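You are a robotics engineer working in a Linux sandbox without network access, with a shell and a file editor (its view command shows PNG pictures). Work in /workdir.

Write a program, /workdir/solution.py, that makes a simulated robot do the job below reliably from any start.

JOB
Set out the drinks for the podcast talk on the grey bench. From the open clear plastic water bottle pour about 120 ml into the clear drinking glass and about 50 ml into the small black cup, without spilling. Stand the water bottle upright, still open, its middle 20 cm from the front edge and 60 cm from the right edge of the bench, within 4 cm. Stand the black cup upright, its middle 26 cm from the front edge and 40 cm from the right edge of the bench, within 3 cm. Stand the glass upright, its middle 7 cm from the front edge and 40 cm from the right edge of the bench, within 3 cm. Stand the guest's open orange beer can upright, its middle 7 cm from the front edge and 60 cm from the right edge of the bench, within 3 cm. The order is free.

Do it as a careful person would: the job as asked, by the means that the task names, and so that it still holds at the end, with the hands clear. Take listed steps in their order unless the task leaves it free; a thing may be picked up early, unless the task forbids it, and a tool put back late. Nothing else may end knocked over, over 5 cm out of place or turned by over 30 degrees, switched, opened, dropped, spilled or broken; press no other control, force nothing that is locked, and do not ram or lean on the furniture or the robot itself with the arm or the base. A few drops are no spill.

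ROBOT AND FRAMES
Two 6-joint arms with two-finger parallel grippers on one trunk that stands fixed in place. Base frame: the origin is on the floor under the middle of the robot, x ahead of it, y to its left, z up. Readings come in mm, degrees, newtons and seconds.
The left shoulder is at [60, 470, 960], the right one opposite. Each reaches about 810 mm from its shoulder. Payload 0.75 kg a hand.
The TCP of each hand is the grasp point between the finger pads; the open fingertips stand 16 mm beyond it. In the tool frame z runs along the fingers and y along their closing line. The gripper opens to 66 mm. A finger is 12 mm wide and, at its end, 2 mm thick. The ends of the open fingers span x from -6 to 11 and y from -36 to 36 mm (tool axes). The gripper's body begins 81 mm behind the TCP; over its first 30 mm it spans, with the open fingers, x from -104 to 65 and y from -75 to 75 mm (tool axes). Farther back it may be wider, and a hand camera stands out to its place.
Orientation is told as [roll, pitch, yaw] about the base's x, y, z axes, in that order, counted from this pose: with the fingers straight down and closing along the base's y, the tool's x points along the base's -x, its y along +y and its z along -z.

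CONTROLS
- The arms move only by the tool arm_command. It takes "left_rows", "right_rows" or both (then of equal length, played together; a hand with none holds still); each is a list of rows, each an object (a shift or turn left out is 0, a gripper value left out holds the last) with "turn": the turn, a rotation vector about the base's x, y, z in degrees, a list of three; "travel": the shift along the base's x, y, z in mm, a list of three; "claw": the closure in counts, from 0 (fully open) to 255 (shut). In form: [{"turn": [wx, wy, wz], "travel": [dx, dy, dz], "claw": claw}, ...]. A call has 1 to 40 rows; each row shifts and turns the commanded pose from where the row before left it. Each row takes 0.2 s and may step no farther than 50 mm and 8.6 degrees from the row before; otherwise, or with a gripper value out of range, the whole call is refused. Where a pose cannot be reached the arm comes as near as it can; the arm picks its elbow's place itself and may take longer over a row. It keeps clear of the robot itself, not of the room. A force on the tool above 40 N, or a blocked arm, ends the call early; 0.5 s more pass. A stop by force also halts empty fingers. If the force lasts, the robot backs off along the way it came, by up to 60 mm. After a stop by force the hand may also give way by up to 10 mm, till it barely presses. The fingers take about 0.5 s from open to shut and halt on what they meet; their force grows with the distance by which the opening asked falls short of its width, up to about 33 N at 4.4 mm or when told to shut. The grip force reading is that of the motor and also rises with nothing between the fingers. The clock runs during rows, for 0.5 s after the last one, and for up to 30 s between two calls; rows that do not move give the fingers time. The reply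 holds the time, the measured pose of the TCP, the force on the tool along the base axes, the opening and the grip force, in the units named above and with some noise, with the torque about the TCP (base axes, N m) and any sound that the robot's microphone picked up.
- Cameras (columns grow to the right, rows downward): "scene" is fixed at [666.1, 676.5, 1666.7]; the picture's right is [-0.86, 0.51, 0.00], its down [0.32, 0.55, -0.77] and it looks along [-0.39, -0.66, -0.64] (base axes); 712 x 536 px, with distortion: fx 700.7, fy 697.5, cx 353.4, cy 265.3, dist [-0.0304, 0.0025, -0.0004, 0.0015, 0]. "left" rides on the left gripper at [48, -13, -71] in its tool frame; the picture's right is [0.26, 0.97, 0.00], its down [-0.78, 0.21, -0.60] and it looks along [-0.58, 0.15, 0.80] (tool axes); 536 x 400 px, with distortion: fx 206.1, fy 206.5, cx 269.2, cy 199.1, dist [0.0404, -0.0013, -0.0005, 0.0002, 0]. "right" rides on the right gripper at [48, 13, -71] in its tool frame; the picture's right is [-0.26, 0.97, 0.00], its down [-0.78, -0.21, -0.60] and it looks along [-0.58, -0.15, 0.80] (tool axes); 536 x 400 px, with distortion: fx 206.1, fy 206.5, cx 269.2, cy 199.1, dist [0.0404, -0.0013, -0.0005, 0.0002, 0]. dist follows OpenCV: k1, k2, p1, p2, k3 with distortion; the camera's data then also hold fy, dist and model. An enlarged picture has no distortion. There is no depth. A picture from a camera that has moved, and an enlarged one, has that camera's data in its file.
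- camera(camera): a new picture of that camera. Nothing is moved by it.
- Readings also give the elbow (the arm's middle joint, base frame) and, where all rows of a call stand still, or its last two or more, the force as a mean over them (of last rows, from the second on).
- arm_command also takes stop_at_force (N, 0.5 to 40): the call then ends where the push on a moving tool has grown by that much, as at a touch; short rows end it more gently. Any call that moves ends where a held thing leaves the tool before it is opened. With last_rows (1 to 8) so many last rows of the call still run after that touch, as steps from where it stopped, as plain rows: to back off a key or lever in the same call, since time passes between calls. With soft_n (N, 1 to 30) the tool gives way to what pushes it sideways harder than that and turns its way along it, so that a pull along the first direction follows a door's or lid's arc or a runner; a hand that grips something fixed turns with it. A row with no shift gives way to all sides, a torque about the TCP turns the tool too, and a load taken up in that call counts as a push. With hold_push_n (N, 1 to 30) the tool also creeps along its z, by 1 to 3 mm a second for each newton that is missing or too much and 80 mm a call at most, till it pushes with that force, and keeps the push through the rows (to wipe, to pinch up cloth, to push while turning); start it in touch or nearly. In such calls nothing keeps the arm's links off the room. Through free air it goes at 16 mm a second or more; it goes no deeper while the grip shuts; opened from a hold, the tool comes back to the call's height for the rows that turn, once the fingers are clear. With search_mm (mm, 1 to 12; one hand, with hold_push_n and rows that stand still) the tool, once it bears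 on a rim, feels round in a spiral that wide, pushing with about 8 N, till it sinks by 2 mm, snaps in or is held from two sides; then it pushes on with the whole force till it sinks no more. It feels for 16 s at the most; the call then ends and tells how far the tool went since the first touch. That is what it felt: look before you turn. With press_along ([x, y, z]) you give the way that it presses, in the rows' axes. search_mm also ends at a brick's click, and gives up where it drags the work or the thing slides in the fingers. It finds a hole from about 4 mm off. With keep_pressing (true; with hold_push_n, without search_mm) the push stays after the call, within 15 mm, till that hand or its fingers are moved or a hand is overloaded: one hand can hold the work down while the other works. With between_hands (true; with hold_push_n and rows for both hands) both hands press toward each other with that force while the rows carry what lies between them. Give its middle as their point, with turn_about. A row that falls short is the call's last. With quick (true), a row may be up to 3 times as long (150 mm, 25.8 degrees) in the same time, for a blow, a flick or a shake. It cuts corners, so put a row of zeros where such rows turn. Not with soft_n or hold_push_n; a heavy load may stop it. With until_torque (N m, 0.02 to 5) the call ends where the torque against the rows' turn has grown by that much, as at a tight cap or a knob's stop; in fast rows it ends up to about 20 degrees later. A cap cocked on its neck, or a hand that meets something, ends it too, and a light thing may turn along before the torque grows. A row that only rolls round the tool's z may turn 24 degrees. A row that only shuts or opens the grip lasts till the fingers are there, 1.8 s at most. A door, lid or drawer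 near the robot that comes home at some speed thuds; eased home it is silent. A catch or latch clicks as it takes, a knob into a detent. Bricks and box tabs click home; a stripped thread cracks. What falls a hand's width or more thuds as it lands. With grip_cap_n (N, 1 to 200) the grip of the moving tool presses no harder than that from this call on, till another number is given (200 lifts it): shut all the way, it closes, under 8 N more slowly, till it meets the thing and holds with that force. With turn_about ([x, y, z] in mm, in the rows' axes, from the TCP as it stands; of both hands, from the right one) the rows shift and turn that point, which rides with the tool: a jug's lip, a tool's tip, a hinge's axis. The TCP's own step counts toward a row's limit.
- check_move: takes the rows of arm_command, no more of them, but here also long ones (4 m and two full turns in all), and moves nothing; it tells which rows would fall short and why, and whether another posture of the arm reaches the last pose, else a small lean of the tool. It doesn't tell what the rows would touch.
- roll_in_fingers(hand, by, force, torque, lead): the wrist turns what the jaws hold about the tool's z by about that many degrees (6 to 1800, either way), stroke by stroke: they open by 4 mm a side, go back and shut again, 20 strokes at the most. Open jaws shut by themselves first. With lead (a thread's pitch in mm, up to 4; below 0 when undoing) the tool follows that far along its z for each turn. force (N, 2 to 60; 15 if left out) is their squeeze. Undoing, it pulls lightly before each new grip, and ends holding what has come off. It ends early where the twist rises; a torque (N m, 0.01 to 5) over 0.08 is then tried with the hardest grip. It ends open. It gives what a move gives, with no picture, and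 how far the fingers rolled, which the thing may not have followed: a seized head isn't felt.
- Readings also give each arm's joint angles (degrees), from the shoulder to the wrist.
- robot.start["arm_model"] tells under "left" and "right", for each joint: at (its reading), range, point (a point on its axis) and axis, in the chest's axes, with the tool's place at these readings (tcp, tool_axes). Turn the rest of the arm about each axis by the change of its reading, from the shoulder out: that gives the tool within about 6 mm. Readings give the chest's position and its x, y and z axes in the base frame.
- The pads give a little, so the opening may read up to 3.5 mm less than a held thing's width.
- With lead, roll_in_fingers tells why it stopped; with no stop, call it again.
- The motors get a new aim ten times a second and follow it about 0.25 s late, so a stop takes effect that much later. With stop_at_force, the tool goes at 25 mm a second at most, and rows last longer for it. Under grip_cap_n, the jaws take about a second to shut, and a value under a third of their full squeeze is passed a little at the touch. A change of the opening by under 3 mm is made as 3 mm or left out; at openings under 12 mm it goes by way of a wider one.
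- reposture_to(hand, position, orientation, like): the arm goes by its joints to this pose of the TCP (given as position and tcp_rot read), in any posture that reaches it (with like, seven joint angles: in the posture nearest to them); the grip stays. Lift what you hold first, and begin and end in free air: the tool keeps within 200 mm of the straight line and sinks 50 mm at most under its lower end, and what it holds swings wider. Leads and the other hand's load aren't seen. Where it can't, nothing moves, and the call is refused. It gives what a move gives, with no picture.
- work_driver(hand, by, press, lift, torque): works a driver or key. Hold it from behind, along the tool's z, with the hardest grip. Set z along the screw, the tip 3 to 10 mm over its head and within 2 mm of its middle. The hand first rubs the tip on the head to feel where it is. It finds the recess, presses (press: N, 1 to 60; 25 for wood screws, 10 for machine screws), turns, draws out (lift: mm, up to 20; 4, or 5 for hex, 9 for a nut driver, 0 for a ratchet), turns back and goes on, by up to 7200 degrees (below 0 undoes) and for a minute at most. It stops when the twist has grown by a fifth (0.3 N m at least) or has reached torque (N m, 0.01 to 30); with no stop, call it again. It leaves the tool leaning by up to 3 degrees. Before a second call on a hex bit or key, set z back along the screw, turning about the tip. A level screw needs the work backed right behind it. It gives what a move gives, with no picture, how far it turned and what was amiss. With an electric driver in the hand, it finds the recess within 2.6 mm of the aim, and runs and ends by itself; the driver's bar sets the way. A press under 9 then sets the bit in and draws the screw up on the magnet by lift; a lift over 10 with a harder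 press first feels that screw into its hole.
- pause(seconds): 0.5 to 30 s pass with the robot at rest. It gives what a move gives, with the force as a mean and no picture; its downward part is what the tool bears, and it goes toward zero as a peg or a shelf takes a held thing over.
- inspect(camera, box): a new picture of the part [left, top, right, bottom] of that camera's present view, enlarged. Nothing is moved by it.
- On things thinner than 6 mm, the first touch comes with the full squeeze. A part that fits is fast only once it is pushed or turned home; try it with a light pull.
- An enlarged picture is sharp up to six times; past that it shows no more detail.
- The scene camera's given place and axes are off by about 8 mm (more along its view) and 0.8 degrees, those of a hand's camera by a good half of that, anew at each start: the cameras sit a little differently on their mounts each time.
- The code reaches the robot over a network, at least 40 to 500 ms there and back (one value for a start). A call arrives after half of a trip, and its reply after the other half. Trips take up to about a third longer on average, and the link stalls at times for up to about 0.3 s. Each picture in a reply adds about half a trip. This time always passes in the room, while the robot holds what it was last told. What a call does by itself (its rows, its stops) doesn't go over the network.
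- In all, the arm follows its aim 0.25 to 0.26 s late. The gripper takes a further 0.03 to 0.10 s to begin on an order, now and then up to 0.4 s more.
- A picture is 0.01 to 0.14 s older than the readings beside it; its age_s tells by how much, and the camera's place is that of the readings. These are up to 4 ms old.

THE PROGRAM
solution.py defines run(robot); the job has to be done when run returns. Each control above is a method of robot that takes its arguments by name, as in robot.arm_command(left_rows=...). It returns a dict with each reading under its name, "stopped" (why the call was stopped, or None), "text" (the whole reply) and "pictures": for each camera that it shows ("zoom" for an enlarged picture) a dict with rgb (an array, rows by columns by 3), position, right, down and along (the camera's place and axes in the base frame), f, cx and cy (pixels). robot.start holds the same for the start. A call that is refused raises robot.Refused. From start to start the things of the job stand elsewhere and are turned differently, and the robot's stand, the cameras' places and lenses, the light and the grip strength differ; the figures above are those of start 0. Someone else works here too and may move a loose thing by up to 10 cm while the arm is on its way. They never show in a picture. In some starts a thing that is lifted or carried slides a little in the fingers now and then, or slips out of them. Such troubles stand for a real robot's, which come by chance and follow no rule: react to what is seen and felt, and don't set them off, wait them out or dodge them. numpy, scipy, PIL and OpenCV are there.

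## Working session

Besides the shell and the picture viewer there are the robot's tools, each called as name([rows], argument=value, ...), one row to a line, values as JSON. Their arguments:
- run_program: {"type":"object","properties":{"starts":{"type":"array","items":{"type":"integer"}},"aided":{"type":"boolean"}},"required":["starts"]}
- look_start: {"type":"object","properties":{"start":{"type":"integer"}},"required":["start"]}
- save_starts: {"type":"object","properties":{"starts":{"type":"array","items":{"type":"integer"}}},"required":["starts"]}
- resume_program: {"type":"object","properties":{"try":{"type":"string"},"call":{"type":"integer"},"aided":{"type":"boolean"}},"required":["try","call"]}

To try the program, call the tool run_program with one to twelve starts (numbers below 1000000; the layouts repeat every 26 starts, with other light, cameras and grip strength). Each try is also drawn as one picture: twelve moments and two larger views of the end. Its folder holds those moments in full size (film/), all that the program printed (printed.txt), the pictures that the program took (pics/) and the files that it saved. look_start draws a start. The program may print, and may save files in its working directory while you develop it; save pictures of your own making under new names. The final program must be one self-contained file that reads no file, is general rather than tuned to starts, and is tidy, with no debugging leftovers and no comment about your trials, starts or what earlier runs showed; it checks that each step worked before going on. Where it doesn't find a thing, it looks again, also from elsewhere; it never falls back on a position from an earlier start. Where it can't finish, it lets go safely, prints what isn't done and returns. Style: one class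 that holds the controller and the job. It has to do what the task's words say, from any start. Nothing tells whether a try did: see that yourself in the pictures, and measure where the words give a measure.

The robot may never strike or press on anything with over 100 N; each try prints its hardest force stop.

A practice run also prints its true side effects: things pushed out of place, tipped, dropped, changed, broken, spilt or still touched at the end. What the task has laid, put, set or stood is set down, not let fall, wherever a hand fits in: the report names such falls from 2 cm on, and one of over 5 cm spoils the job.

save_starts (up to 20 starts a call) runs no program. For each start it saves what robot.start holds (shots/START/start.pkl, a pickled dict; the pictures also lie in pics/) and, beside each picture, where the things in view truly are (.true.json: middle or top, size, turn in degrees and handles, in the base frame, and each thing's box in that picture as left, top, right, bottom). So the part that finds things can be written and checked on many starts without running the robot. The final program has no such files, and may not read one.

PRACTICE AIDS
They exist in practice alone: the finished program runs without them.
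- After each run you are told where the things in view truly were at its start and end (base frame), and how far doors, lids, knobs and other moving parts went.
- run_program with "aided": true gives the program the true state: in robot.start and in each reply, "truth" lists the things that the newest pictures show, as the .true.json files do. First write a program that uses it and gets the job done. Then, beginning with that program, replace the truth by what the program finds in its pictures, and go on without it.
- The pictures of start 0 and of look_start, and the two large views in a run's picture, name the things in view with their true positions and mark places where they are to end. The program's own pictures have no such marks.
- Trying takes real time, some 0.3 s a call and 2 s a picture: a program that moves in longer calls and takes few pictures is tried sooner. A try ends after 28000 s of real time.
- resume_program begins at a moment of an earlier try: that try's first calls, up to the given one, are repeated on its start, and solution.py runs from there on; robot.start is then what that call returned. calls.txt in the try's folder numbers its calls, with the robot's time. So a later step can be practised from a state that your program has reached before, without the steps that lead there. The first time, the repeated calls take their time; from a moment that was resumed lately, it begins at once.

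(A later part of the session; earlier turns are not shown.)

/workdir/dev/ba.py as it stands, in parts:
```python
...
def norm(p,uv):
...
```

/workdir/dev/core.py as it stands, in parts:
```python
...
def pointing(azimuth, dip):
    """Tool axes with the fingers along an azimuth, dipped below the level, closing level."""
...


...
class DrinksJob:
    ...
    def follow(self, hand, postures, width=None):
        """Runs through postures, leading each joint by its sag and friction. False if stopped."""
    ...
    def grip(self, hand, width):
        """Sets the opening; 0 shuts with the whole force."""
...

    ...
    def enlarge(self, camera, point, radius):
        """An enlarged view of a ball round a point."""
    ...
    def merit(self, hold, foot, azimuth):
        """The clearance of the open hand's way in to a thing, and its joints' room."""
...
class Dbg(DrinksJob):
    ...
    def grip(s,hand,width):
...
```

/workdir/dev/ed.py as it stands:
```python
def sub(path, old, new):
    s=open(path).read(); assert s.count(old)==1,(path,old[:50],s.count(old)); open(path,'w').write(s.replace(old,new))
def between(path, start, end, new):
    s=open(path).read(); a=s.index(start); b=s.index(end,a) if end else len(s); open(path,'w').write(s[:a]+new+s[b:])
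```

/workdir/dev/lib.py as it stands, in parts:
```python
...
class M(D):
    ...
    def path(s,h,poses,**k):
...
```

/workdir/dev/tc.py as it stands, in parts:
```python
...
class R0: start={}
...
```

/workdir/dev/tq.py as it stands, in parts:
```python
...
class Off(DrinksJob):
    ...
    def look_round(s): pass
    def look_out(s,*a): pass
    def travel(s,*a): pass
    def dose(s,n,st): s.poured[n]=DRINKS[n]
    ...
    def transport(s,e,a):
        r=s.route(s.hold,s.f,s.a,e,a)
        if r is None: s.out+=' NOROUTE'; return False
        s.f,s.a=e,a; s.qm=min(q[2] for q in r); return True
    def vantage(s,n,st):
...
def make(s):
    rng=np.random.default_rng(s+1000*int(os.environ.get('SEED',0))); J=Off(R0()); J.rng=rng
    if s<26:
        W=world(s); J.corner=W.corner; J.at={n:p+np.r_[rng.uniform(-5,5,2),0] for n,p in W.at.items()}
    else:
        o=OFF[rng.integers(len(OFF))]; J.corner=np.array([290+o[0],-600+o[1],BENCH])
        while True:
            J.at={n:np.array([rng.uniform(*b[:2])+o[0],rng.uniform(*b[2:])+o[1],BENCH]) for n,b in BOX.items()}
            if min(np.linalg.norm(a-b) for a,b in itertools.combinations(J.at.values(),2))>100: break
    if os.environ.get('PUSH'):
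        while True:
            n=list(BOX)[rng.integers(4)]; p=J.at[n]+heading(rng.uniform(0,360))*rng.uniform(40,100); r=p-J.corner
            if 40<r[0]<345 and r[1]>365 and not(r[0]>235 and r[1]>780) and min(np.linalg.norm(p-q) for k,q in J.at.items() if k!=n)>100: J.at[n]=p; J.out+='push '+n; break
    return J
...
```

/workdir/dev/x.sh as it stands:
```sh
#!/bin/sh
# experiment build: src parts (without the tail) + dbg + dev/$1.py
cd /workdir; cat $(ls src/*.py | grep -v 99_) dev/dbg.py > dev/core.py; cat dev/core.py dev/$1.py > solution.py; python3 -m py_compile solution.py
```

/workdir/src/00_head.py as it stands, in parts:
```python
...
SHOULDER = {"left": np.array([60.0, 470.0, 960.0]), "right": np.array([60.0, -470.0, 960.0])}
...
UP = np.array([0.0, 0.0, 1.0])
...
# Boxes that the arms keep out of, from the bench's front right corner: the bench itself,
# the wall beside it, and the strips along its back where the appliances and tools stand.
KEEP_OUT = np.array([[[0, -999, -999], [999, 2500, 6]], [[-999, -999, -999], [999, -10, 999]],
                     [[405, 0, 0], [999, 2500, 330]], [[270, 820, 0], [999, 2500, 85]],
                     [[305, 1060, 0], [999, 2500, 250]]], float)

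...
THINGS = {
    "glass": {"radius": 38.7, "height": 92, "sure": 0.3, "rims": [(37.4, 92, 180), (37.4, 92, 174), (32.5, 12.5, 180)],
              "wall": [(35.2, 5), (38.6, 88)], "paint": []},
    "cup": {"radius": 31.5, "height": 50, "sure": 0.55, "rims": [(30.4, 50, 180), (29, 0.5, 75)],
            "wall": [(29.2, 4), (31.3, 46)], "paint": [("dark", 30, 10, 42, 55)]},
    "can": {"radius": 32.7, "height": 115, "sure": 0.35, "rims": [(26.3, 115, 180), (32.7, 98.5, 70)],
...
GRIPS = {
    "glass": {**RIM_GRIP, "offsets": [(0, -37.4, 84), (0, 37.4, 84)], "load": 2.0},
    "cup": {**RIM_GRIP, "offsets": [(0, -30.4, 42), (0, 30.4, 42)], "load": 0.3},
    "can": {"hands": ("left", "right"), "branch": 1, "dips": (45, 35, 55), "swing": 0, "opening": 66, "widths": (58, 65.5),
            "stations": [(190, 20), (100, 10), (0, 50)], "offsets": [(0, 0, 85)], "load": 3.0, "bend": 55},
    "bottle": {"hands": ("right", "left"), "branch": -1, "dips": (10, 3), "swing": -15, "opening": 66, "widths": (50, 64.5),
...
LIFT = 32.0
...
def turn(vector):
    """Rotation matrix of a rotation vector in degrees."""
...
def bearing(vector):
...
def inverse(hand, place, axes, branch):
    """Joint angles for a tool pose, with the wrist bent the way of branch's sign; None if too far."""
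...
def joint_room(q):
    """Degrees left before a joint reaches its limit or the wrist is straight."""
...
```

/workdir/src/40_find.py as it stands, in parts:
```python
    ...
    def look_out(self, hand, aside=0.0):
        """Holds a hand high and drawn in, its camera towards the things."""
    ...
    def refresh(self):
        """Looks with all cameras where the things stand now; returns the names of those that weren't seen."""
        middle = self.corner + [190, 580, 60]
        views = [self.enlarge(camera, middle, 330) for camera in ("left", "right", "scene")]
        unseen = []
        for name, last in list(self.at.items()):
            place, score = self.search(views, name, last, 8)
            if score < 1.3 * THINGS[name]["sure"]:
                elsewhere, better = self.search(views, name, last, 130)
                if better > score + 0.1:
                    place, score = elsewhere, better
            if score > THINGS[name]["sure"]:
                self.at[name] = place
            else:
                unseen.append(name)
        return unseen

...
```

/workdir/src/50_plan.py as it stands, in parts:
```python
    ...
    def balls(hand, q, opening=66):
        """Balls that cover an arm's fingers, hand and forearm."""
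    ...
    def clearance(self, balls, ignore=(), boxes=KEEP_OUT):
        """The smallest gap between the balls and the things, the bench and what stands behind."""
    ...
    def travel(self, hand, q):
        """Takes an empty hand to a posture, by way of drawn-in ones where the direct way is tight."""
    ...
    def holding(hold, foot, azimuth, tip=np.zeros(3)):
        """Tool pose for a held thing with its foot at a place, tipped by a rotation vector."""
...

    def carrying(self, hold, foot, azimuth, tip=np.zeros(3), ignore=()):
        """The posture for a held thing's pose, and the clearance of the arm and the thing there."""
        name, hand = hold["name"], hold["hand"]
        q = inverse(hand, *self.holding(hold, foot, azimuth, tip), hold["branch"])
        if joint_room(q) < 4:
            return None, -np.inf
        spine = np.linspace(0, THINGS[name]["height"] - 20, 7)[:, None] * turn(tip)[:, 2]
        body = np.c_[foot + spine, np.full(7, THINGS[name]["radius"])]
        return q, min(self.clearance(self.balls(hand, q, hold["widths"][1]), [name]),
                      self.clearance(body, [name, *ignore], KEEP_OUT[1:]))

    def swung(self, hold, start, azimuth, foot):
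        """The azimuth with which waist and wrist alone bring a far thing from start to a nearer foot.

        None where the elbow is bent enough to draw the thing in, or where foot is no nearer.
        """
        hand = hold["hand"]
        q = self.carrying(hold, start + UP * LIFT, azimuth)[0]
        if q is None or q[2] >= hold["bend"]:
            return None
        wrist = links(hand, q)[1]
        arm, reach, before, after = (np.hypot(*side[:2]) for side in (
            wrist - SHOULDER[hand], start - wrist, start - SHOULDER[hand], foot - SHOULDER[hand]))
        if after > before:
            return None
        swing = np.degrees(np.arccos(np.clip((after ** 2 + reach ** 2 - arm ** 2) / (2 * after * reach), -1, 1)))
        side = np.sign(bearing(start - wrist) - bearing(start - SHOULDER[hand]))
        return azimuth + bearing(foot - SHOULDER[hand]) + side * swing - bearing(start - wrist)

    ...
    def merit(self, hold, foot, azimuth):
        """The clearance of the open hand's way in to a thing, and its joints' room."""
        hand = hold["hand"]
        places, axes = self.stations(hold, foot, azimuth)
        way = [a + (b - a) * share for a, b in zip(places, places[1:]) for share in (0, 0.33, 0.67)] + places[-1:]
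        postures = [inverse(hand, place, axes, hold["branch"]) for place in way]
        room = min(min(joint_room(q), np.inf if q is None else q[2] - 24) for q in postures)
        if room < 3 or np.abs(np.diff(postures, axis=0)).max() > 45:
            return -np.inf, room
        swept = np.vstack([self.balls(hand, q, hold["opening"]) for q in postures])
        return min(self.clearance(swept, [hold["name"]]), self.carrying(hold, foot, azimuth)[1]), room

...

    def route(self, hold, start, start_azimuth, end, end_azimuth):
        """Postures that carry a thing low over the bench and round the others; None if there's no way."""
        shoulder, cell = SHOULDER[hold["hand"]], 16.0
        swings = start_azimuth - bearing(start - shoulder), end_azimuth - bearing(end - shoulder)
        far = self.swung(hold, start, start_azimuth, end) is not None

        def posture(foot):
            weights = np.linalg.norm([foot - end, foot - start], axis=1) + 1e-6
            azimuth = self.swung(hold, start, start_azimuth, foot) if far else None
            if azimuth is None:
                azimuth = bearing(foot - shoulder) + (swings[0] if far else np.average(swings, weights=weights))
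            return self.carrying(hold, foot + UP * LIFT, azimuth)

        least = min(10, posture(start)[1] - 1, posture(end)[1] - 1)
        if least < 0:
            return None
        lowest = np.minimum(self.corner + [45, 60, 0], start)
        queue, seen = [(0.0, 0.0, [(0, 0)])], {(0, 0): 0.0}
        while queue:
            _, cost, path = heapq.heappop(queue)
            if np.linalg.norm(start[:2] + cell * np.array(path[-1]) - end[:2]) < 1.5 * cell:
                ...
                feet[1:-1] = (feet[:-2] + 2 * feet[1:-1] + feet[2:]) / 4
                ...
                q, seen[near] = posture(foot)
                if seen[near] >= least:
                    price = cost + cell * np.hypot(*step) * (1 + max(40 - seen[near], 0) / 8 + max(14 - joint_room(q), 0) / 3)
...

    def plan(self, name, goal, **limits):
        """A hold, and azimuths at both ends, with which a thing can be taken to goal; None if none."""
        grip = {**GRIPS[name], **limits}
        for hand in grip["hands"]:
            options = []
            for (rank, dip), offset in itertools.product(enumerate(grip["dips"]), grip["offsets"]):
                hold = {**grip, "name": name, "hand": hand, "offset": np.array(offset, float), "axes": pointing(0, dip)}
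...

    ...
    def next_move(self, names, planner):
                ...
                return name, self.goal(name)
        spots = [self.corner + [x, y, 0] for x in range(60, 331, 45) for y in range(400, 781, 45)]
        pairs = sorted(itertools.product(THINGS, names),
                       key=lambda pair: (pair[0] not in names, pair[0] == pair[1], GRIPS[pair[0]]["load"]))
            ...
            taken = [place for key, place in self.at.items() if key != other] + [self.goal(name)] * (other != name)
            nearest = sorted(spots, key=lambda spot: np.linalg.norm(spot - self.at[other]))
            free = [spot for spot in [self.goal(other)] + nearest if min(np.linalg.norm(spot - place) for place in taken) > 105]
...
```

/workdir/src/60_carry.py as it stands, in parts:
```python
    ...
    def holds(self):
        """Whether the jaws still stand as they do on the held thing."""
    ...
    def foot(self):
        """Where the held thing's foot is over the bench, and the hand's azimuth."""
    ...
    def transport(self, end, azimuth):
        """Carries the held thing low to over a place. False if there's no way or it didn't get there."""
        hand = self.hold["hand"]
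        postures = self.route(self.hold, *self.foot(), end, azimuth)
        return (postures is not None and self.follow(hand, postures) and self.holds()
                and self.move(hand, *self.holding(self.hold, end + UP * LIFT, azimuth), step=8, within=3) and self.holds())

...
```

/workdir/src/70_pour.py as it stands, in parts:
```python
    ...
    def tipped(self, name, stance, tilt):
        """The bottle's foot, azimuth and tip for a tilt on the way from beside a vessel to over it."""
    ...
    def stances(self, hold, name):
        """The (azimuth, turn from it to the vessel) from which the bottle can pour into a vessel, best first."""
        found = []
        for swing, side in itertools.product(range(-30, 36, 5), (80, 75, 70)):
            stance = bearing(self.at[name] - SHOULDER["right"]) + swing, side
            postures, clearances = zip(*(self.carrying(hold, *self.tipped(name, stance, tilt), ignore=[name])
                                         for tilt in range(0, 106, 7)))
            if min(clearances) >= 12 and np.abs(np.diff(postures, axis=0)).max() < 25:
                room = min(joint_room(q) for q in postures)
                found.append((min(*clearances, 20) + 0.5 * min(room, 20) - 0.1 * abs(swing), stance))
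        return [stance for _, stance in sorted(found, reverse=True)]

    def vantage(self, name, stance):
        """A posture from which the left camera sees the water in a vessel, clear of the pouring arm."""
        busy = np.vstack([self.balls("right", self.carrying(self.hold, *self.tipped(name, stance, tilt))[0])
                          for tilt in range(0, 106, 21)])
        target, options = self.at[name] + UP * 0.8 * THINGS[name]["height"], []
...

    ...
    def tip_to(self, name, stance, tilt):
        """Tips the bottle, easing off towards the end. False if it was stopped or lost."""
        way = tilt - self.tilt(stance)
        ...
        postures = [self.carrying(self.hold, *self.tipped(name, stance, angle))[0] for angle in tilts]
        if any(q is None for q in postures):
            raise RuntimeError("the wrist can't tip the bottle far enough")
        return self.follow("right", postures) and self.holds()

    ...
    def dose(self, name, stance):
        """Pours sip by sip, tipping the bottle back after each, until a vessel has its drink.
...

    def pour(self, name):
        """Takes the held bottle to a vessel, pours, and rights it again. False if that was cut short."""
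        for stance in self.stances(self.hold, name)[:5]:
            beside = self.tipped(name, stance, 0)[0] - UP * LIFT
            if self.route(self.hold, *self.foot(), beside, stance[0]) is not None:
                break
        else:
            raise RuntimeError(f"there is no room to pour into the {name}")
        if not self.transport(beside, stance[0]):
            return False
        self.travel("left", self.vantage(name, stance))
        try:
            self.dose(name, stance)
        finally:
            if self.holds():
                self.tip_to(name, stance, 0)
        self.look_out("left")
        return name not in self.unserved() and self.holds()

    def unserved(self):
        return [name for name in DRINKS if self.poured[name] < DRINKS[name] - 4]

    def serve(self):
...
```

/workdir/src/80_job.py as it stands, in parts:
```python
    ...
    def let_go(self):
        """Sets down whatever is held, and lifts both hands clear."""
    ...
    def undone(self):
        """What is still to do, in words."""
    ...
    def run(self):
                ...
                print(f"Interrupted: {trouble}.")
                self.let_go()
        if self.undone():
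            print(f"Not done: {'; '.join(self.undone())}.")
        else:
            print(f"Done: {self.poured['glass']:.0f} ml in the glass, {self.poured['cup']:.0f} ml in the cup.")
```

```bash
cd /workdir && cp -r src /tmp/src_bak4 && python3 - <<'E'
import sys; sys.path.insert(0,'dev')
from ed import *
sub('src/00_head.py','''# the wall beside it, and the strips along its back where the appliances and tools stand.
KEEP_OUT = np.array([[[0, -999, -999], [999, 2500, 6]], [[-999, -999, -999], [999, -10, 999]],
                     [[405, 0, 0], [999, 2500, 330]], [[270, 820, 0], [999, 2500, 85]],
                     [[305, 1060, 0], [999, 2500, 250]]], float)''','''# the wall beside it, and the strips along its back for the appliances, their handles and the tools.
KEEP_OUT = np.array([[[0, -999, -999], [999, 2500, 6]], [[-999, -999, -999], [999, -10, 999]],
                     [[436, 0, 0], [999, 2500, 330]], [[403, 0, 140], [999, 2500, 250]],
                     [[270, 820, 0], [999, 2500, 85]], [[305, 1060, 0], [999, 2500, 250]]], float)
# Bare spots of the bench, between towel and bottle cap, on which a thing may be stood aside.
SPARE_SPOTS = [(x, y, 0) for x in range(60, 331, 45) for y in range(400, 781, 45) if x < 200 or y < 680]''')
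P='src/50_plan.py'
between(P,'    def carrying(self','    def swung(self','''    def room_for(self, name, foot, tip=np.zeros(3), ignore=()):
        """The clearance of a thing itself, with its foot at a place."""
        spine = np.linspace(16, THINGS[name]["height"] - 20, 7)[:, None] * turn(tip)[:, 2]
        return self.clearance(np.c_[foot + spine, np.full(7, THINGS[name]["radius"])], [name, *ignore], KEEP_OUT[1:])

    def carrying(self, hold, foot, azimuth, tip=np.zeros(3), ignore=()):
        """The posture for a held thing's pose, and the clearance of the arm and the thing there."""
        name, hand = hold["name"], hold["hand"]
        q = inverse(hand, *self.holding(hold, foot, azimuth, tip), hold["branch"])
        if joint_room(q) < 4:
            return None, -np.inf
        return q, min(self.clearance(self.balls(hand, q, hold["widths"][1]), [name]), self.room_for(name, foot, tip, ignore))

''')
sub(P,'if room < 3 or','if room < 4 or')
sub(P,'return min(self.clearance(swept, [hold["name"]]), self.carrying(hold, foot, azimuth)[1]), room','return self.clearance(swept, [hold["name"]]), room')
between(P,'    def route(self','        lowest = np.minimum','''    def route(self, hold, start, start_azimuth, end, end_azimuth, lift=LIFT):
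        """Postures that carry a thing low over the bench and round the others; None if there's no way."""
        shoulder, cell = SHOULDER[hold["hand"]], 16.0
        swings = start_azimuth - bearing(start - shoulder), end_azimuth - bearing(end - shoulder)
        far = self.swung(hold, start, start_azimuth, end) is not None

        def distances(foot):
            return np.linalg.norm([foot - start, foot - end], axis=1) + 1e-6

        def posture(foot):
            azimuth = self.swung(hold, start, start_azimuth, foot) if far else None
            if azimuth is None:
                azimuth = bearing(foot - shoulder) + (swings[0] if far else np.average(swings, weights=1 / distances(foot)))
            return self.carrying(hold, foot + UP * min(lift, LIFT + 2 * distances(foot).min()), azimuth)

        ends = np.array([posture(start)[1], posture(end)[1]])
        if (ends < [-15, 5]).any():
            return None
''')
sub(P,'if seen[near] >= least:','if seen[near] >= min(10, *(ends - 2 + distances(foot) / 5)):')
sub(P,'''        grip = {**GRIPS[name], **limits}
        for hand in grip["hands"]:''','''        grip = {**GRIPS[name], **limits}
        if self.room_for(name, goal) < 12:
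            return None
        for hand in grip["hands"]:''')
sub(P,'''        spots = [self.corner + [x, y, 0] for x in range(60, 331, 45) for y in range(400, 781, 45)]
''','')
sub(P,'nearest = sorted(spots, key','nearest = sorted(self.corner + SPARE_SPOTS, key')
P='src/60_carry.py'
sub(P,'''        postures = self.route(self.hold, *self.foot(), end, azimuth)
''','''        postures = (self.route(self.hold, *self.foot(), end, azimuth)
                    or self.route(self.hold, *self.foot(), end, azimuth, 3 * LIFT))
''')
P='src/70_pour.py'
sub(P,'(80, 75, 70)):','(80, 75, 70, 65, 85)):')
sub(P,'''for tilt in range(0, 106, 7)))
            if min(clearances) >= 12''','''for tilt in range(0, 99, 7)))
            if min(clearances) >= 8''')
sub(P,'for tilt in range(0, 106, 21)])','for tilt in range(0, 99, 14)])')
sub(P,'''False if it was stopped or lost."""''','''False if that can't be done, or it was stopped or lost."""''')
sub(P,'''        if any(q is None for q in postures):
            raise RuntimeError("the wrist can't tip the bottle far enough")
        return self.follow("right", postures) and self.holds()''','''        return all(q is not None for q in postures) and self.follow("right", postures) and self.holds()''')
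between(P,'    def pour(self','    def unserved(self','''    def pour(self, name):
        """Takes the held bottle to a vessel, pours, and rights it again. False if that was cut short."""
        hold = self.hold
        ways = [(self.tipped(name, stance, 0)[0] - UP * LIFT, stance) for stance in self.stances(hold, name)[:8]]
        if not ways:
            return False
        beside, stance = next((way for way in ways if self.route(hold, *self.foot(), way[0], way[1][0])), ways[0])
        if not self.transport(beside, stance[0]):
            return False
        self.travel("left", self.vantage(name, stance))
        try:
            self.dose(name, stance)
        finally:
            if self.holds() and not self.tip_to(name, stance, 0):
                self.hold = hold
                self.tip_to(name, stance, 0)
        self.look_out("left")
        if name in self.unserved():
            self.refresh()
        return name not in self.unserved() and self.holds()

''')
sub('src/40_find.py','''        """Looks with all cameras where the things stand now; returns the names of those that weren't seen."""
        middle = self.corner + [190, 580, 60]
        views = [self.enlarge(camera, middle, 330) for camera in ("left", "right", "scene")]''','''        """Looks with all free cameras where the things stand now; returns the names of those that weren't seen."""
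        views = [self.enlarge(camera, self.corner + [190, 580, 60], 330) for camera in ("left", "right", "scene")
                 if self.hold is None or self.hold["hand"] != camera]''')
sub('src/80_job.py','''                self.let_go()
        if self.undone():''','''                self.let_go()
            if self.hold is not None:
                break
        if self.undone():''')
sub('dev/tq.py','''r=s.route(s.hold,s.f,s.a,e,a)
''','''r=s.route(s.hold,s.f,s.a,e,a)
        if r is None: s.out+=' HIGH'; r=s.route(s.hold,s.f,s.a,e,a,3*LIFT)
''')
sub('dev/tq.py','40<r[0]<345','40<r[0]<395')
sub('dev/tq.py','    def look_out(s,*a): pass','    def look_out(s,*a): pass\n    def refresh(s): pass')
E
sh dev/x.sh e18 && (timeout 570 python3 dev/tq.py 'range(0,26,2)' > /tmp/a.txt 2>&1 & timeout 570 python3 dev/tq.py 'range(1,26,2)' > /tmp/b.txt 2>&1; wait); sort -n /tmp/a.txt /tmp/b.txt | cut -c1-330
```

```text
0 [ 290. -600.] | cup r d60 s-1 0 q82 >0 q79 | gla r d60 s+1 0 q65 >0 q65 | bot r d10 s+0 -15 q55 >-55 q55 | bot r d10 s+0 -15 q91 [g 35/70 v259/20] [c -10/70 v259/42] >-15 q82 | can l d45 s+0 0 q134 >0 q90  7s
1 [ 290. -700.] | gla r d60 s-1 0 q63 >0 q63 | cup r d60 s+1 0 q116 >0 q89 | bot r d10 s+0 -15 q88 [g 35/65 v259/20] [c 20/75 v379/42] >-15 q94 | can l d45 s+0 0 q102 >0 q62  6s
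2 [ 240. -700.] | gla r d60 s-1 0 q90 >0 q90 | cup r d60 s+1 -10 q126 >0 q101 | bot r d10 s+0 -15 q109 [g 35/65 v259/20] [c 30/70 v339/42] >-15 q105 | can l d45 s+0 0 q84 >0 q70  5s
3 [ 290. -700.] | cup r d60 s+1 0 q105 >0 q90 | gla r d60 s-1 0 q59 >0 q59 | bot r d10 s+0 -15 q84 [g 35/65 v259/20] [c 20/75 v419/42] >-15 q95 | can l d45 s+0 0 q84 >0 q62  4s
4 [ 290. -600.] | cup r d60 s-1 0 q105 >[150 490]0 q89 | gla r d60 s-1 0 q57 >0 q57 | cup r d60 s+1 -50 q66 >0 q66 | bot l d10 s+0 15 q67 >46 q67 | bot r d10 s+0 -15 q89 [g 35/70 v259/20] [c -10/70 v259/42] >-15 q82 | can l d45 s+0 0 q122 >0 q90  7s
5 [ 290. -600.] | cup r d60 s-1 0 q104 >[150 490]0 q89 | gla r d60 s-1 0 q63 >0 q63 | cup r d60 s+1 -40 q74 >0 q74 | bot r d10 s+0 -25 q87 [g 35/70 v259/20] [c -10/70 v259/42] >-15 q82 | can l d45 s+0 0 q131 >0 q90  6s
6 [ 240. -650.] | gla r d60 s-1 0 q78 >0 q78 | cup r d60 s-1 40 q102 >0 q97 | bot r d10 s+0 -15 q91 [g 35/65 v259/20] [c -10/70 v259/42] >-15 q101 | can l d45 s+0 0 q117 >0 q84  5s
7 [ 340. -650.] | cup r d60 s-1 0 q107 >[150 490]0 q87 | gla r d60 s-1 0 q62 >0 q62 | cup r d60 s+1 -10 q84 >0 q71 | bot r d10 s+0 -15 q73 [g 35/70 v259/20] [c -10/70 v339/42] >-15 q82 | can l d45 s+0 0 q122 >0 q69  6s
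8 [ 290. -600.] | cup r d60 s-1 0 q104 >20 q72 | gla r d60 s-1 0 q95 >0 q95 | bot r d10 s+0 15 q76 [g 35/70 v259/20] [c -10/70 v259/42] >-15 q84 | can l d45 s+0 0 q117 >0 q90  5s
9 [ 340. -700.] | gla r d60 s-1 0 q52 >0 q52 | cup r d60 s+1 -50 q75 >0 q75 | bot r d10 s+0 -15 q86 [g 30/70 v259/20] [c 35/70 v499/42] >-15 q77 | can l d45 s+0 0 q94 >0 q51  5s
10 [ 290. -600.] | cup r d60 s-1 0 q103 >[150 490]0 q89 | gla r d50 s-1 0 q60 >0 q60 | cup r d60 s+1 -40 q73 >0 q70 | bot r d10 s+0 -15 q72 [g 35/70 v259/20] [c -10/70 v259/42] >-15 q82 | can l d45 s+0 0 q108 >0 q90  6s
11 [ 240. -650.] | cup r d60 s-1 0 q115 >0 q97 | gla r d60 s-1 0 q91 >0 q91 | bot r d10 s+0 -15 q105 [g 35/65 v259/20] [c -10/70 v259/42] >-15 q102 | can l d45 s+0 0 q119 >0 q84  6s
12 [ 290. -700.] | gla r d60 s+1 0 q63 >0 q63 | cup r d60 s-1 40 q98 >0 q90 | bot r d10 s+0 -15 q95 [g 30/70 v259/20] [c 35/70 v379/42] >-15 q91 | can l d45 s+0 0 q103 >0 q62  4s
13 [ 240. -650.] | cup r d60 s-1 -10 q107 >0 q97 | gla r d60 s-1 0 q100 >0 q100 | bot r d10 s+0 -15 q95 [g 35/65 v259/20] [c -10/70 v259/42] >-15 q101 | can l d45 s+0 0 q133 >0 q84  5s
14 [ 240. -650.] | cup r d60 s-1 0 q118 >0 q97 | gla r d60 s-1 0 q65 >0 q65 | bot r d10 s+0 -15 q94 [g 35/65 v259/20] [c -10/70 v259/42] >-15 q100 | can l d45 s+0 0 q115 >0 q84  5s
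15 [ 290. -750.] | cup r d60 s-1 0 q122 >[150 490]0 q110 | gla r d60 s-1 0 q82 >0 q82 | cup r d60 s+1 -30 q102 >0 q94 | bot r d10 s+0 -25 q106 [g 35/65 v259/20] [c 35/70 v499/42] >-15 q92 | can l d35 s+0 10 q97 >0 q57  6s
16 [ 240. -650.] | gla r d60 s-1 0 q102 >0 q102 | cup r d60 s+1 -30 q108 >0 q96 | bot r d10 s+0 -25 q101 [g 35/65 v259/20] [c -15/70 v259/42] >-15 q100 | can l d45 s+0 0 q125 >0 q84  4s
17 [ 290. -650.] | cup r d60 s-1 0 q110 >0 q85 | gla r d60 s-1 0 q64 >0 q64 | bot r d10 s+0 -15 q87 [g 30/70 v259/20] [c -10/70 v299/42] >-15 q90 | can l d45 s+0 0 q106 >0 q77  4s
18 [ 240. -650.] | cup r d60 s-1 0 q119 >0 q97 | gla r d60 s-1 -30 q63 >0 q63 | bot r d10 s+0 -15 q87 [g 35/65 v259/20] [c -15/70 v259/42] >-15 q100 | can l d45 s+0 0 q129 >0 q84  4s
19 [ 340. -650.] | cup r d60 s-1 0 q115 >[ 60 535]0 q97 | gla r d60 s-1 0 q76 >0 q76 | cup r d60 s+1 0 q96 >0 q68 | bot r d10 s+0 -25 q61 >-51 q61 | bot r d10 s+0 -15 q89 [g 35/70 v259/20] [c -10/70 v339/42] >-15 q81 | can l d45 s+0 0 q109 >0 q69  7s
20 [ 240. -650.] | cup r d60 s-1 0 q122 >[ 60 535]0 q111 | gla r d60 s-1 0 q84 >0 q84 | cup r d60 s+1 0 q111 >0 q93 | bot r d10 s+0 -15 q98 [g 35/65 v259/20] [c -10/70 v259/42] >-15 q100 | can l d45 s+0 0 q120 >0 q84  7s
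21 [ 240. -650.] | cup r d60 s-1 0 q127 >0 q97 | gla r d60 s-1 0 q71 >0 q71 | bot r d10 s+0 -15 q101 [g 35/65 v259/20] [c -10/70 v259/42] >-15 q102 | can l d45 s+0 0 q127 >0 q84  5s
22 [ 240. -700.] | gla r d60 s-1 0 q98 >0 q98 | cup r d60 s-1 0 q117 >0 q100 | bot r d10 s+0 -15 q92 [g 35/65 v259/20] [c 30/70 v339/42] >-15 q105 | can l d45 s+0 0 q103 >0 q70  5s
23 [ 290. -600.] | cup r d60 s-1 0 q119 >0 q79 | gla r d60 s-1 0 q55 >0 q55 | bot r d10 s+0 -15 q75 [g 35/70 v259/20] [c -10/70 v259/42] >-15 q82 | can l d45 s+0 0 q125 >0 q90  4s
24 [ 290. -600.] | gla r d60 s-1 0 q65 >0 q65 | cup r d60 s+1 -50 q84 >0 q69 | bot r d10 s+0 15 q56 >54 q56 | bot r d10 s+0 -25 q86 [g 35/70 v259/20] [c -10/70 v259/42] >-15 q79 | can l d45 s+0 0 q109 >0 q90  4s
25 [ 290. -600.] | gla r d60 s-1 0 q66 >0 q66 | cup r d60 s+1 0 q99 >0 q75 | bot r d3 s+0 15 q74 >-25 q74 | bot r d10 s+0 -15 q90 [g 35/70 v259/20] [c -10/70 v299/42] >-15 q84 | can l d45 s+0 0 q99 >0 q90  5s
```

```bash
cd /workdir && python3 - <<'E'
import sys; sys.path.insert(0,'dev')
from ed import *
sub('src/70_pour.py','''                room = min(joint_room(q) for q in postures)
                found.append((min(*clearances, 20) + 0.5 * min(room, 20) - 0.1 * abs(swing), stance))''','''                room = min(*clearances, 20) + 0.5 * min(*map(joint_room, postures), 20)
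                found.append((room - 0.1 * abs(swing) - 0.02 * (side - 75) ** 2, stance))''')
E
sh dev/x.sh e18 && (PUSH=1 timeout 570 python3 dev/tq.py 'range(0,120,2)' > /tmp/a.txt 2>&1 & PUSH=1 timeout 570 python3 dev/tq.py 'range(1,120,2)' > /tmp/b.txt 2>&1; wait); cat /tmp/a.txt /tmp/b.txt | wc -l; sort -n /tmp/a.txt /tmp/b.txt | grep "FAIL\|NOROUTE\|HIGH\|FULL\|Trace\|Error" | cut -c1-520; awk '{print $NF}' /tmp/a.txt /tmp/b.txt | sort -n | tail -5
```

```text
120
32 [ 340. -650.] push bottle| cup r d60 s-1 0 q105 >0 q71 | gla r d60 s-1 -20 q50 >0 q50  FAIL there is no clear way to fetch the bottle {'bottle': [377, 590], 'glass': [246, 513], 'cup': [96, 439], 'can': [147, 864]} 2s
60 [ 290. -600.] push glass| cup r d60 s-1 0 q78 >0 q78  FAIL the glass can't be placed {'bottle': [227, 541], 'glass': [349, 563], 'cup': [115, 573], 'can': [183, 777]} 1s
68 [ 290. -700.] push bottle| cup r d60 s-1 0 q115 >0 q90 | gla r d60 s-1 0 q69 >0 q69  FAIL there is no clear way to fetch the bottle {'bottle': [386, 591], 'glass': [263, 512], 'cup': [139, 406], 'can': [113, 823]} 3s
94 [ 290. -600.] push bottle| cup r d60 s-1 -30 q103 >10 q76 | gla r d60 s-1 0 q91 >0 q91  FAIL there is no clear way to fetch the bottle {'bottle': [380, 609], 'glass': [153, 437], 'cup': [68, 492], 'can': [168, 759]} 3s
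6s
6s
7s
10s
17s
```

```bash
cd /workdir && cat > dev/t7.py <<'E'
import sys; sys.path.insert(0,'/workdir/dev')
from tq import *
for corner,at,name in (((340,-650),{'bottle': [377, 590], 'glass': [70,400], 'cup': [260,400], 'can': [147, 864]},'bottle'),((290,-700),{'bottle': [386, 591], 'glass': [70,400], 'cup': [260,400], 'can': [113, 823]},'bottle'),((290,-600),{'bottle': [380, 609], 'glass': [70,400], 'cup': [260,400], 'can': [168, 759]},'bottle'),((290,-600),{'bottle': [227, 541], 'glass': [349, 563], 'cup': [260,400], 'can': [183, 777]},'glass')):
    J=Off(R0()); J.corner=np.array([*corner,915.]); J.at={n:J.corner+[*p,0] for n,p in at.items()}
    g=GRIPS[name]; print(corner,at,'room',J.room_for(name,J.at[name]),J.room_for(name,J.at[name]+UP*LIFT))
    if name=='glass': del J.at['bottle']
    for hand in g['hands']:
      for dip in g['dips']:
        for off in g['offsets']:
            h={**g,'name':name,'hand':hand,'offset':np.array(off,float),'axes':pointing(0,dip)}
            print(hand,dip,off,' '.join('%4.0f/%-4.0f'%J.merit(h,J.at[name],bearing(J.at[name]-SHOULDER[hand])+h['swing']+s) for s in range(-50,51,10)))
E
python3 dev/t7.py
```

```text
(340, -650) {'bottle': [377, 590], 'glass': [70, 400], 'cup': [260, 400], 'can': [147, 864]} room -6.200000000000003 -6.200000000000003
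right 10 (3, 0, 90) -inf/-inf -inf/-inf -inf/-inf -inf/-inf -inf/-inf -inf/-inf -inf/2    -inf/2    -inf/-inf -inf/-inf -inf/-inf
right 3 (3, 0, 90) -inf/-inf -inf/-inf -inf/-inf -inf/-inf -inf/-inf -inf/2    -inf/2    -inf/2    -inf/2    -inf/-inf -inf/-inf
left 10 (3, 0, 90) -inf/-inf -inf/-inf -inf/-inf -inf/-inf -inf/-inf -inf/-inf -inf/-inf -inf/-inf -inf/-inf -inf/-inf -inf/-inf
left 3 (3, 0, 90) -inf/-inf -inf/-inf -inf/-inf -inf/-inf -inf/-inf -inf/-inf -inf/-inf -inf/-inf -inf/-inf -inf/-inf -inf/-inf
(290, -700) {'bottle': [386, 591], 'glass': [70, 400], 'cup': [260, 400], 'can': [113, 823]} room -15.200000000000003 -15.200000000000003
right 10 (3, 0, 90) -inf/-inf -inf/-inf -inf/-inf   -4/16     -4/24    -10/15   -inf/2    -inf/2     -22/15    -23/24    -29/16  
right 3 (3, 0, 90) -inf/-inf -inf/-inf -inf/-7     -5/17     -5/23    -10/18    -15/9     -19/9     -22/18    -24/23    -29/17  
left 10 (3, 0, 90) -inf/-inf -inf/-inf -inf/-inf -inf/-inf -inf/-inf -inf/-inf -inf/-inf -inf/-inf -inf/-inf -inf/-inf -inf/-inf
left 3 (3, 0, 90) -inf/-inf -inf/-inf -inf/-inf -inf/-inf -inf/-inf -inf/-inf -inf/-inf -inf/-inf -inf/-inf -inf/-inf -inf/-inf
(290, -600) {'bottle': [380, 609], 'glass': [70, 400], 'cup': [260, 400], 'can': [168, 759]} room -9.200000000000003 -9.200000000000003
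right 10 (3, 0, 90) -inf/-inf -inf/-inf -inf/-inf -inf/-inf -inf/-inf -inf/-inf -inf/-0   -inf/-0   -inf/-inf -inf/-inf -inf/-inf
right 3 (3, 0, 90) -inf/-inf -inf/-inf -inf/-inf -inf/-inf -inf/-inf -inf/1    -inf/2    -inf/2    -inf/1    -inf/-inf -inf/-inf
left 10 (3, 0, 90) -inf/-inf -inf/-inf -inf/-inf -inf/-inf -inf/-inf  -17/4    -inf/2    -inf/2     -23/4    -inf/-inf -inf/-inf
left 3 (3, 0, 90) -inf/-inf -inf/-inf -inf/-inf -inf/-inf -inf/-inf  -20/13   -inf/2    -inf/2     -36/13   -inf/-inf -inf/-inf
(290, -600) {'bottle': [227, 541], 'glass': [349, 563], 'cup': [260, 400], 'can': [183, 777]} room 48.13317338436964 26.199922958351806
right 60 (0, -37.4, 84) -inf/-inf -inf/-inf -inf/-inf -inf/-inf -inf/-inf -inf/-inf -inf/-inf -inf/-inf -inf/-inf -inf/-inf -inf/-inf
right 60 (0, 37.4, 84) -inf/-inf -inf/-inf -inf/-inf -inf/-inf -inf/-inf -inf/-inf -inf/-inf -inf/-inf -inf/-inf -inf/-inf -inf/-inf
right 50 (0, -37.4, 84) -inf/-inf -inf/-inf -inf/-inf -inf/-inf -inf/-inf -inf/-inf -inf/-inf -inf/-inf -inf/-inf -inf/-inf -inf/-inf
right 50 (0, 37.4, 84) -inf/-inf -inf/-inf -inf/-inf -inf/-inf -inf/-inf -inf/-inf -inf/-inf -inf/-inf -inf/-inf -inf/-inf -inf/-inf
right 72 (0, -37.4, 84) -inf/-inf -inf/-inf -inf/-inf -inf/-inf -inf/-inf -inf/-inf -inf/-inf -inf/-inf -inf/-inf -inf/-inf -inf/-inf
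right 72 (0, 37.4, 84) -inf/-inf -inf/-inf -inf/-inf -inf/-inf -inf/-inf -inf/-inf -inf/-inf -inf/-inf -inf/-inf -inf/-inf -inf/-inf
right 40 (0, -37.4, 84) -inf/-inf -inf/-inf -inf/-inf -inf/2    -inf/3    -inf/-7   -inf/-inf -inf/-inf -inf/-inf -inf/-inf -inf/-inf
right 40 (0, 37.4, 84) -inf/-inf -inf/-inf -inf/-inf -inf/-inf -inf/-inf -inf/-7   -inf/3    -inf/2    -inf/-inf -inf/-inf -inf/-inf
left 60 (0, -37.4, 84) -inf/-inf -inf/-inf -inf/-inf -inf/-inf -inf/-inf -inf/-inf -inf/-inf -inf/-inf -inf/-inf -inf/-inf -inf/-inf
left 60 (0, 37.4, 84) -inf/-inf -inf/-inf -inf/-inf -inf/-inf -inf/-inf -inf/-inf -inf/-inf -inf/-inf -inf/-inf -inf/-inf -inf/-inf
left 50 (0, -37.4, 84) -inf/-inf -inf/-inf -inf/-inf -inf/-inf -inf/-inf -inf/-inf -inf/-inf -inf/-inf -inf/-inf -inf/-inf -inf/-inf
left 50 (0, 37.4, 84) -inf/-inf -inf/-inf -inf/-inf -inf/-inf -inf/-inf -inf/-inf -inf/-inf -inf/-inf -inf/-inf -inf/-inf -inf/-inf
left 72 (0, -37.4, 84) -inf/-inf -inf/-inf -inf/-inf -inf/-inf -inf/-inf -inf/-inf -inf/-inf -inf/-inf -inf/-inf -inf/-inf -inf/-inf
left 72 (0, 37.4, 84) -inf/-inf -inf/-inf -inf/-inf -inf/-inf -inf/-inf -inf/-inf -inf/-inf -inf/-inf -inf/-inf -inf/-inf -inf/-inf
left 40 (0, -37.4, 84) -inf/-inf -inf/-inf -inf/-inf -inf/-inf -inf/-inf -inf/-inf -inf/-inf -inf/-inf -inf/-inf -inf/-inf -inf/-inf
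left 40 (0, 37.4, 84) -inf/-inf -inf/-inf -inf/-inf -inf/-inf -inf/-inf -inf/-inf -inf/-inf -inf/-inf -inf/-inf -inf/-inf -inf/-inf
```

run_program(starts=[58,59,61,71], aided=true)

```text
start 58: the program ran to its end; ended at 462 s after 304 calls; force stops 0; side effects: none; picture: runs/037_start58/film.png
truly, at the start (base frame, mm): water bottle middle [572.0, -99.0, 1021.0], turned 20.0 degrees; glass middle [551.0, -244.0, 961.0], turned -179.0 degrees; mixing cup middle [418.0, -251.0, 940.0], turned -95.0 degrees; open beer can middle [342.0, 142.0, 972.0], turned -87.0 degrees; green spray bottle trigger middle [628.0, 474.0, 1105.0], turned to -0.0 degrees (shut 0.0, open 20.0); green spray bottle middle [598.0, 463.0, 1032.0], turned -160.0 degrees; face towel middle [471.0, -476.0, 918.0], its own corners [[316.0, -317.0, 918.0], [313.0, -620.0, 921.0], [617.0, -628.0, 918.0], [619.0, -326.0, 918.0]], 100% lying open; foam windscreen middle [600.0, 745.0, 1126.0], turned -90.0 degrees; hair dryer middle [617.0, 268.0, 942.0], turned -90.0 degrees; cutting comb middle [615.0, 600.0, 917.0], turned 0.0 degrees; neck brush middle [700.0, 525.0, 980.0], turned -90.0 degrees; desk microphone middle [600.0, 745.0, 1022.0], turned -90.0 degrees; hair dryer switch middle [612.0, 227.0, 968.0], slid to 0.0 (shut 0.0, open 12.0)
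truly, at the end (base frame, mm): water bottle middle [435.0, -51.0, 1021.0], turned 31.0 degrees; glass middle [308.0, -245.0, 961.0], turned -143.0 degrees; mixing cup middle [502.0, -249.0, 940.0], turned -98.0 degrees; work bench top [610.0, 250.0, 915.0], turned -90.0 degrees; open beer can middle [312.0, -50.0, 972.0], turned -101.0 degrees; lid middle [500.0, 80.0, 921.0], turned -90.0 degrees; face towel middle [471.0, -476.0, 918.0], its own corners [[316.0, -317.0, 918.0], [313.0, -620.0, 921.0], [617.0, -628.0, 918.0], [619.0, -326.0, 918.0]], 100% lying open; hair dryer middle [617.0, 268.0, 942.0], turned -90.0 degrees
truly, parts that move: green spray bottle trigger turns from 0 (shut) to 20 (open) degrees: -0 at the start, -0 to -0 on the way, -0 at the end; hair dryer switch slides from 0 (shut) to 12 (open) mm: 0 at the start, 0 to 0 on the way, 0 at the end; towel warmer door turns from 0 (shut) to 88 (open) degrees: -0 at the start, -0 to -0 on the way, -0 at the end; towel warmer power key slides from 0 (shut) to 2 (open) mm: -0 at the start, -0 to -0 on the way, -0 at the end; UV steriliser power key slides from 0 (shut) to 2 (open) mm: -0 at the start, -0 to -0 on the way, -0 at the end; UV steriliser door turns from 0 (shut) to 88 (open) degrees: -0 at the start, -0 to -0 on the way, -0 at the end; stock cabinet top drawer slides from 0 (shut) to 430 (open) mm: 0 at the start, 0 to 0 on the way, 0 at the end
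Done: 120 ml in the glass, 50 ml in the cup.
{'cup': array([0., 0.]), 'glass': array([-0.,  5.]), 'bottle': array([-6., -2.]), 'can': array([ 3., -2.])}

start 59: the program ran to its end; ended at 464 s after 328 calls; force stops 1, the hardest at 40 N; side effects: none; picture: runs/037_start59/film.png
truly, at the start (base frame, mm): water bottle middle [640.0, -89.0, 1021.0], turned 173.0 degrees; glass middle [600.0, -244.0, 961.0], turned -31.0 degrees; mixing cup middle [449.0, -251.0, 940.0], turned 10.0 degrees; open beer can middle [401.0, 237.0, 972.0], turned -66.0 degrees; green spray bottle middle [698.0, 463.0, 1032.0], turned -160.0 degrees; green spray bottle trigger middle [728.0, 474.0, 1105.0], turned to -0.0 degrees (shut 0.0, open 20.0)
truly, at the end (base frame, mm): water bottle middle [539.0, -50.0, 1021.0], turned -179.0 degrees; glass middle [413.0, -250.0, 961.0], turned -17.0 degrees; mixing cup middle [600.0, -247.0, 940.0], turned 51.0 degrees; open beer can middle [413.0, -56.0, 972.0], turned -87.0 degrees; face towel middle [571.0, -476.0, 918.0], its own corners [[416.0, -317.0, 918.0], [413.0, -620.0, 921.0], [717.0, -628.0, 918.0], [719.0, -326.0, 918.0]], 100% lying open
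truly, parts that move: green spray bottle trigger turns from 0 (shut) to 20 (open) degrees: -0 at the start, -0 to -0 on the way, -0 at the end; towel warmer door turns from 0 (shut) to 88 (open) degrees: -0 at the start, -0 to -0 on the way, -0 at the end; UV steriliser door turns from 0 (shut) to 88 (open) degrees: -0 at the start, -0 to -0 on the way, -0 at the end; UV steriliser power key slides from 0 (shut) to 2 (open) mm: -0 at the start, -0 to -0 on the way, -0 at the end; hair dryer switch slides from 0 (shut) to 12 (open) mm: 0 at the start, 0 to 0 on the way, 0 at the end; stock cabinet top drawer slides from 0 (shut) to 430 (open) mm: 0 at the start, 0 to 0 on the way, 0 at the end; towel warmer power key slides from 0 (shut) to 2 (open) mm: -0 at the start, -0 to -0 on the way, -0 at the end
Done: 119 ml in the glass, 48 ml in the cup.
{'glass': array([ 2., -1.]), 'cup': array([1., 0.]), 'bottle': array([0., 1.]), 'can': array([ 4., -5.])}

start 61: the program ran to its end; ended at 509 s after 309 calls; force stops 0; side effects: none; picture: runs/037_start61/film.png
truly, at the start (base frame, mm): water bottle middle [612.0, -137.0, 1021.0], turned 57.0 degrees; glass middle [634.0, -268.0, 961.0], turned -17.0 degrees; mixing cup middle [510.0, -250.0, 940.0], turned -112.0 degrees; open beer can middle [469.0, 116.0, 972.0], turned -70.0 degrees
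truly, at the end (base frame, mm): water bottle middle [587.0, -104.0, 1021.0], turned 60.0 degrees; glass middle [463.0, -310.0, 961.0], turned -4.0 degrees; mixing cup middle [659.0, -300.0, 940.0], turned -122.0 degrees; open beer can middle [460.0, -107.0, 972.0], turned -104.0 degrees
truly, parts that move: towel warmer door turns from 0 (shut) to 88 (open) degrees: -0 at the start, -0 to -0 on the way, -0 at the end; UV steriliser door turns from 0 (shut) to 88 (open) degrees: -0 at the start, -0 to -0 on the way, -0 at the end; hair dryer switch slides from 0 (shut) to 12 (open) mm: 0 at the start, 0 to 0 on the way, 0 at the end; green spray bottle trigger turns from 0 (shut) to 20 (open) degrees: -0 at the start, -0 to -0 on the way, -0 at the end; stock cabinet top drawer slides from 0 (shut) to 430 (open) mm: 0 at the start, 0 to 0 on the way, 0 at the end; UV steriliser power key slides from 0 (shut) to 2 (open) mm: -0 at the start, -0 to -0 on the way, -0 at the end; stock cabinet second drawer slides from 0 (shut) to 430 (open) mm: 0 at the start, 0 to 0 on the way, 0 at the end; towel warmer power key slides from 0 (shut) to 2 (open) mm: -0 at the start, -0 to -0 on the way, -0 at the end
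Done: 117 ml in the glass, 49 ml in the cup.
{'glass': array([ 3., -7.]), 'cup': array([9., 2.]), 'bottle': array([-2., -3.]), 'can': array([-1., -3.])}

start 71: the program ran to its end; ended at 491 s after 340 calls; force stops 0; side effects: none; picture: runs/037_start71/film.png
truly, at the start (base frame, mm): water bottle middle [659.0, -101.0, 1021.0], turned -133.0 degrees; glass middle [543.0, -219.0, 961.0], turned -34.0 degrees; mixing cup middle [418.0, -259.0, 940.0], turned -101.0 degrees; open beer can middle [395.0, 130.0, 972.0], turned -19.0 degrees; green spray bottle middle [697.0, 463.0, 1032.0], turned -160.0 degrees; green spray bottle trigger middle [728.0, 474.0, 1105.0], turned to -0.0 degrees (shut 0.0, open 20.0)
truly, at the end (base frame, mm): water bottle middle [541.0, -53.0, 1021.0], turned -149.0 degrees; glass middle [414.0, -258.0, 961.0], turned -23.0 degrees; mixing cup middle [599.0, -251.0, 940.0], turned -72.0 degrees; open beer can middle [412.0, -55.0, 972.0], turned -30.0 degrees; face towel middle [571.0, -476.0, 918.0], its own corners [[416.0, -317.0, 918.0], [413.0, -620.0, 921.0], [717.0, -628.0, 918.0], [719.0, -326.0, 918.0]], 100% lying open
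truly, parts that move: green spray bottle trigger turns from 0 (shut) to 20 (open) degrees: -0 at the start, -0 to -0 on the way, -0 at the end; towel warmer door turns from 0 (shut) to 88 (open) degrees: -0 at the start, -0 to -0 on the way, -0 at the end; UV steriliser door turns from 0 (shut) to 88 (open) degrees: -0 at the start, -0 to -0 on the way, -0 at the end; UV steriliser power key slides from 0 (shut) to 2 (open) mm: -0 at the start, -0 to -0 on the way, -0 at the end; hair dryer switch slides from 0 (shut) to 12 (open) mm: 0 at the start, 0 to 0 on the way, 0 at the end; stock cabinet top drawer slides from 0 (shut) to 430 (open) mm: 0 at the start, 0 to 0 on the way, 0 at the end; towel warmer power key slides from 0 (shut) to 2 (open) mm: -0 at the start, -0 to -0 on the way, -0 at the end
Done: 117 ml in the glass, 53 ml in the cup.
{'glass': array([ 2., -5.]), 'cup': array([-2., -1.]), 'bottle': array([-1., -3.]), 'can': array([ 1., -2.])}
```

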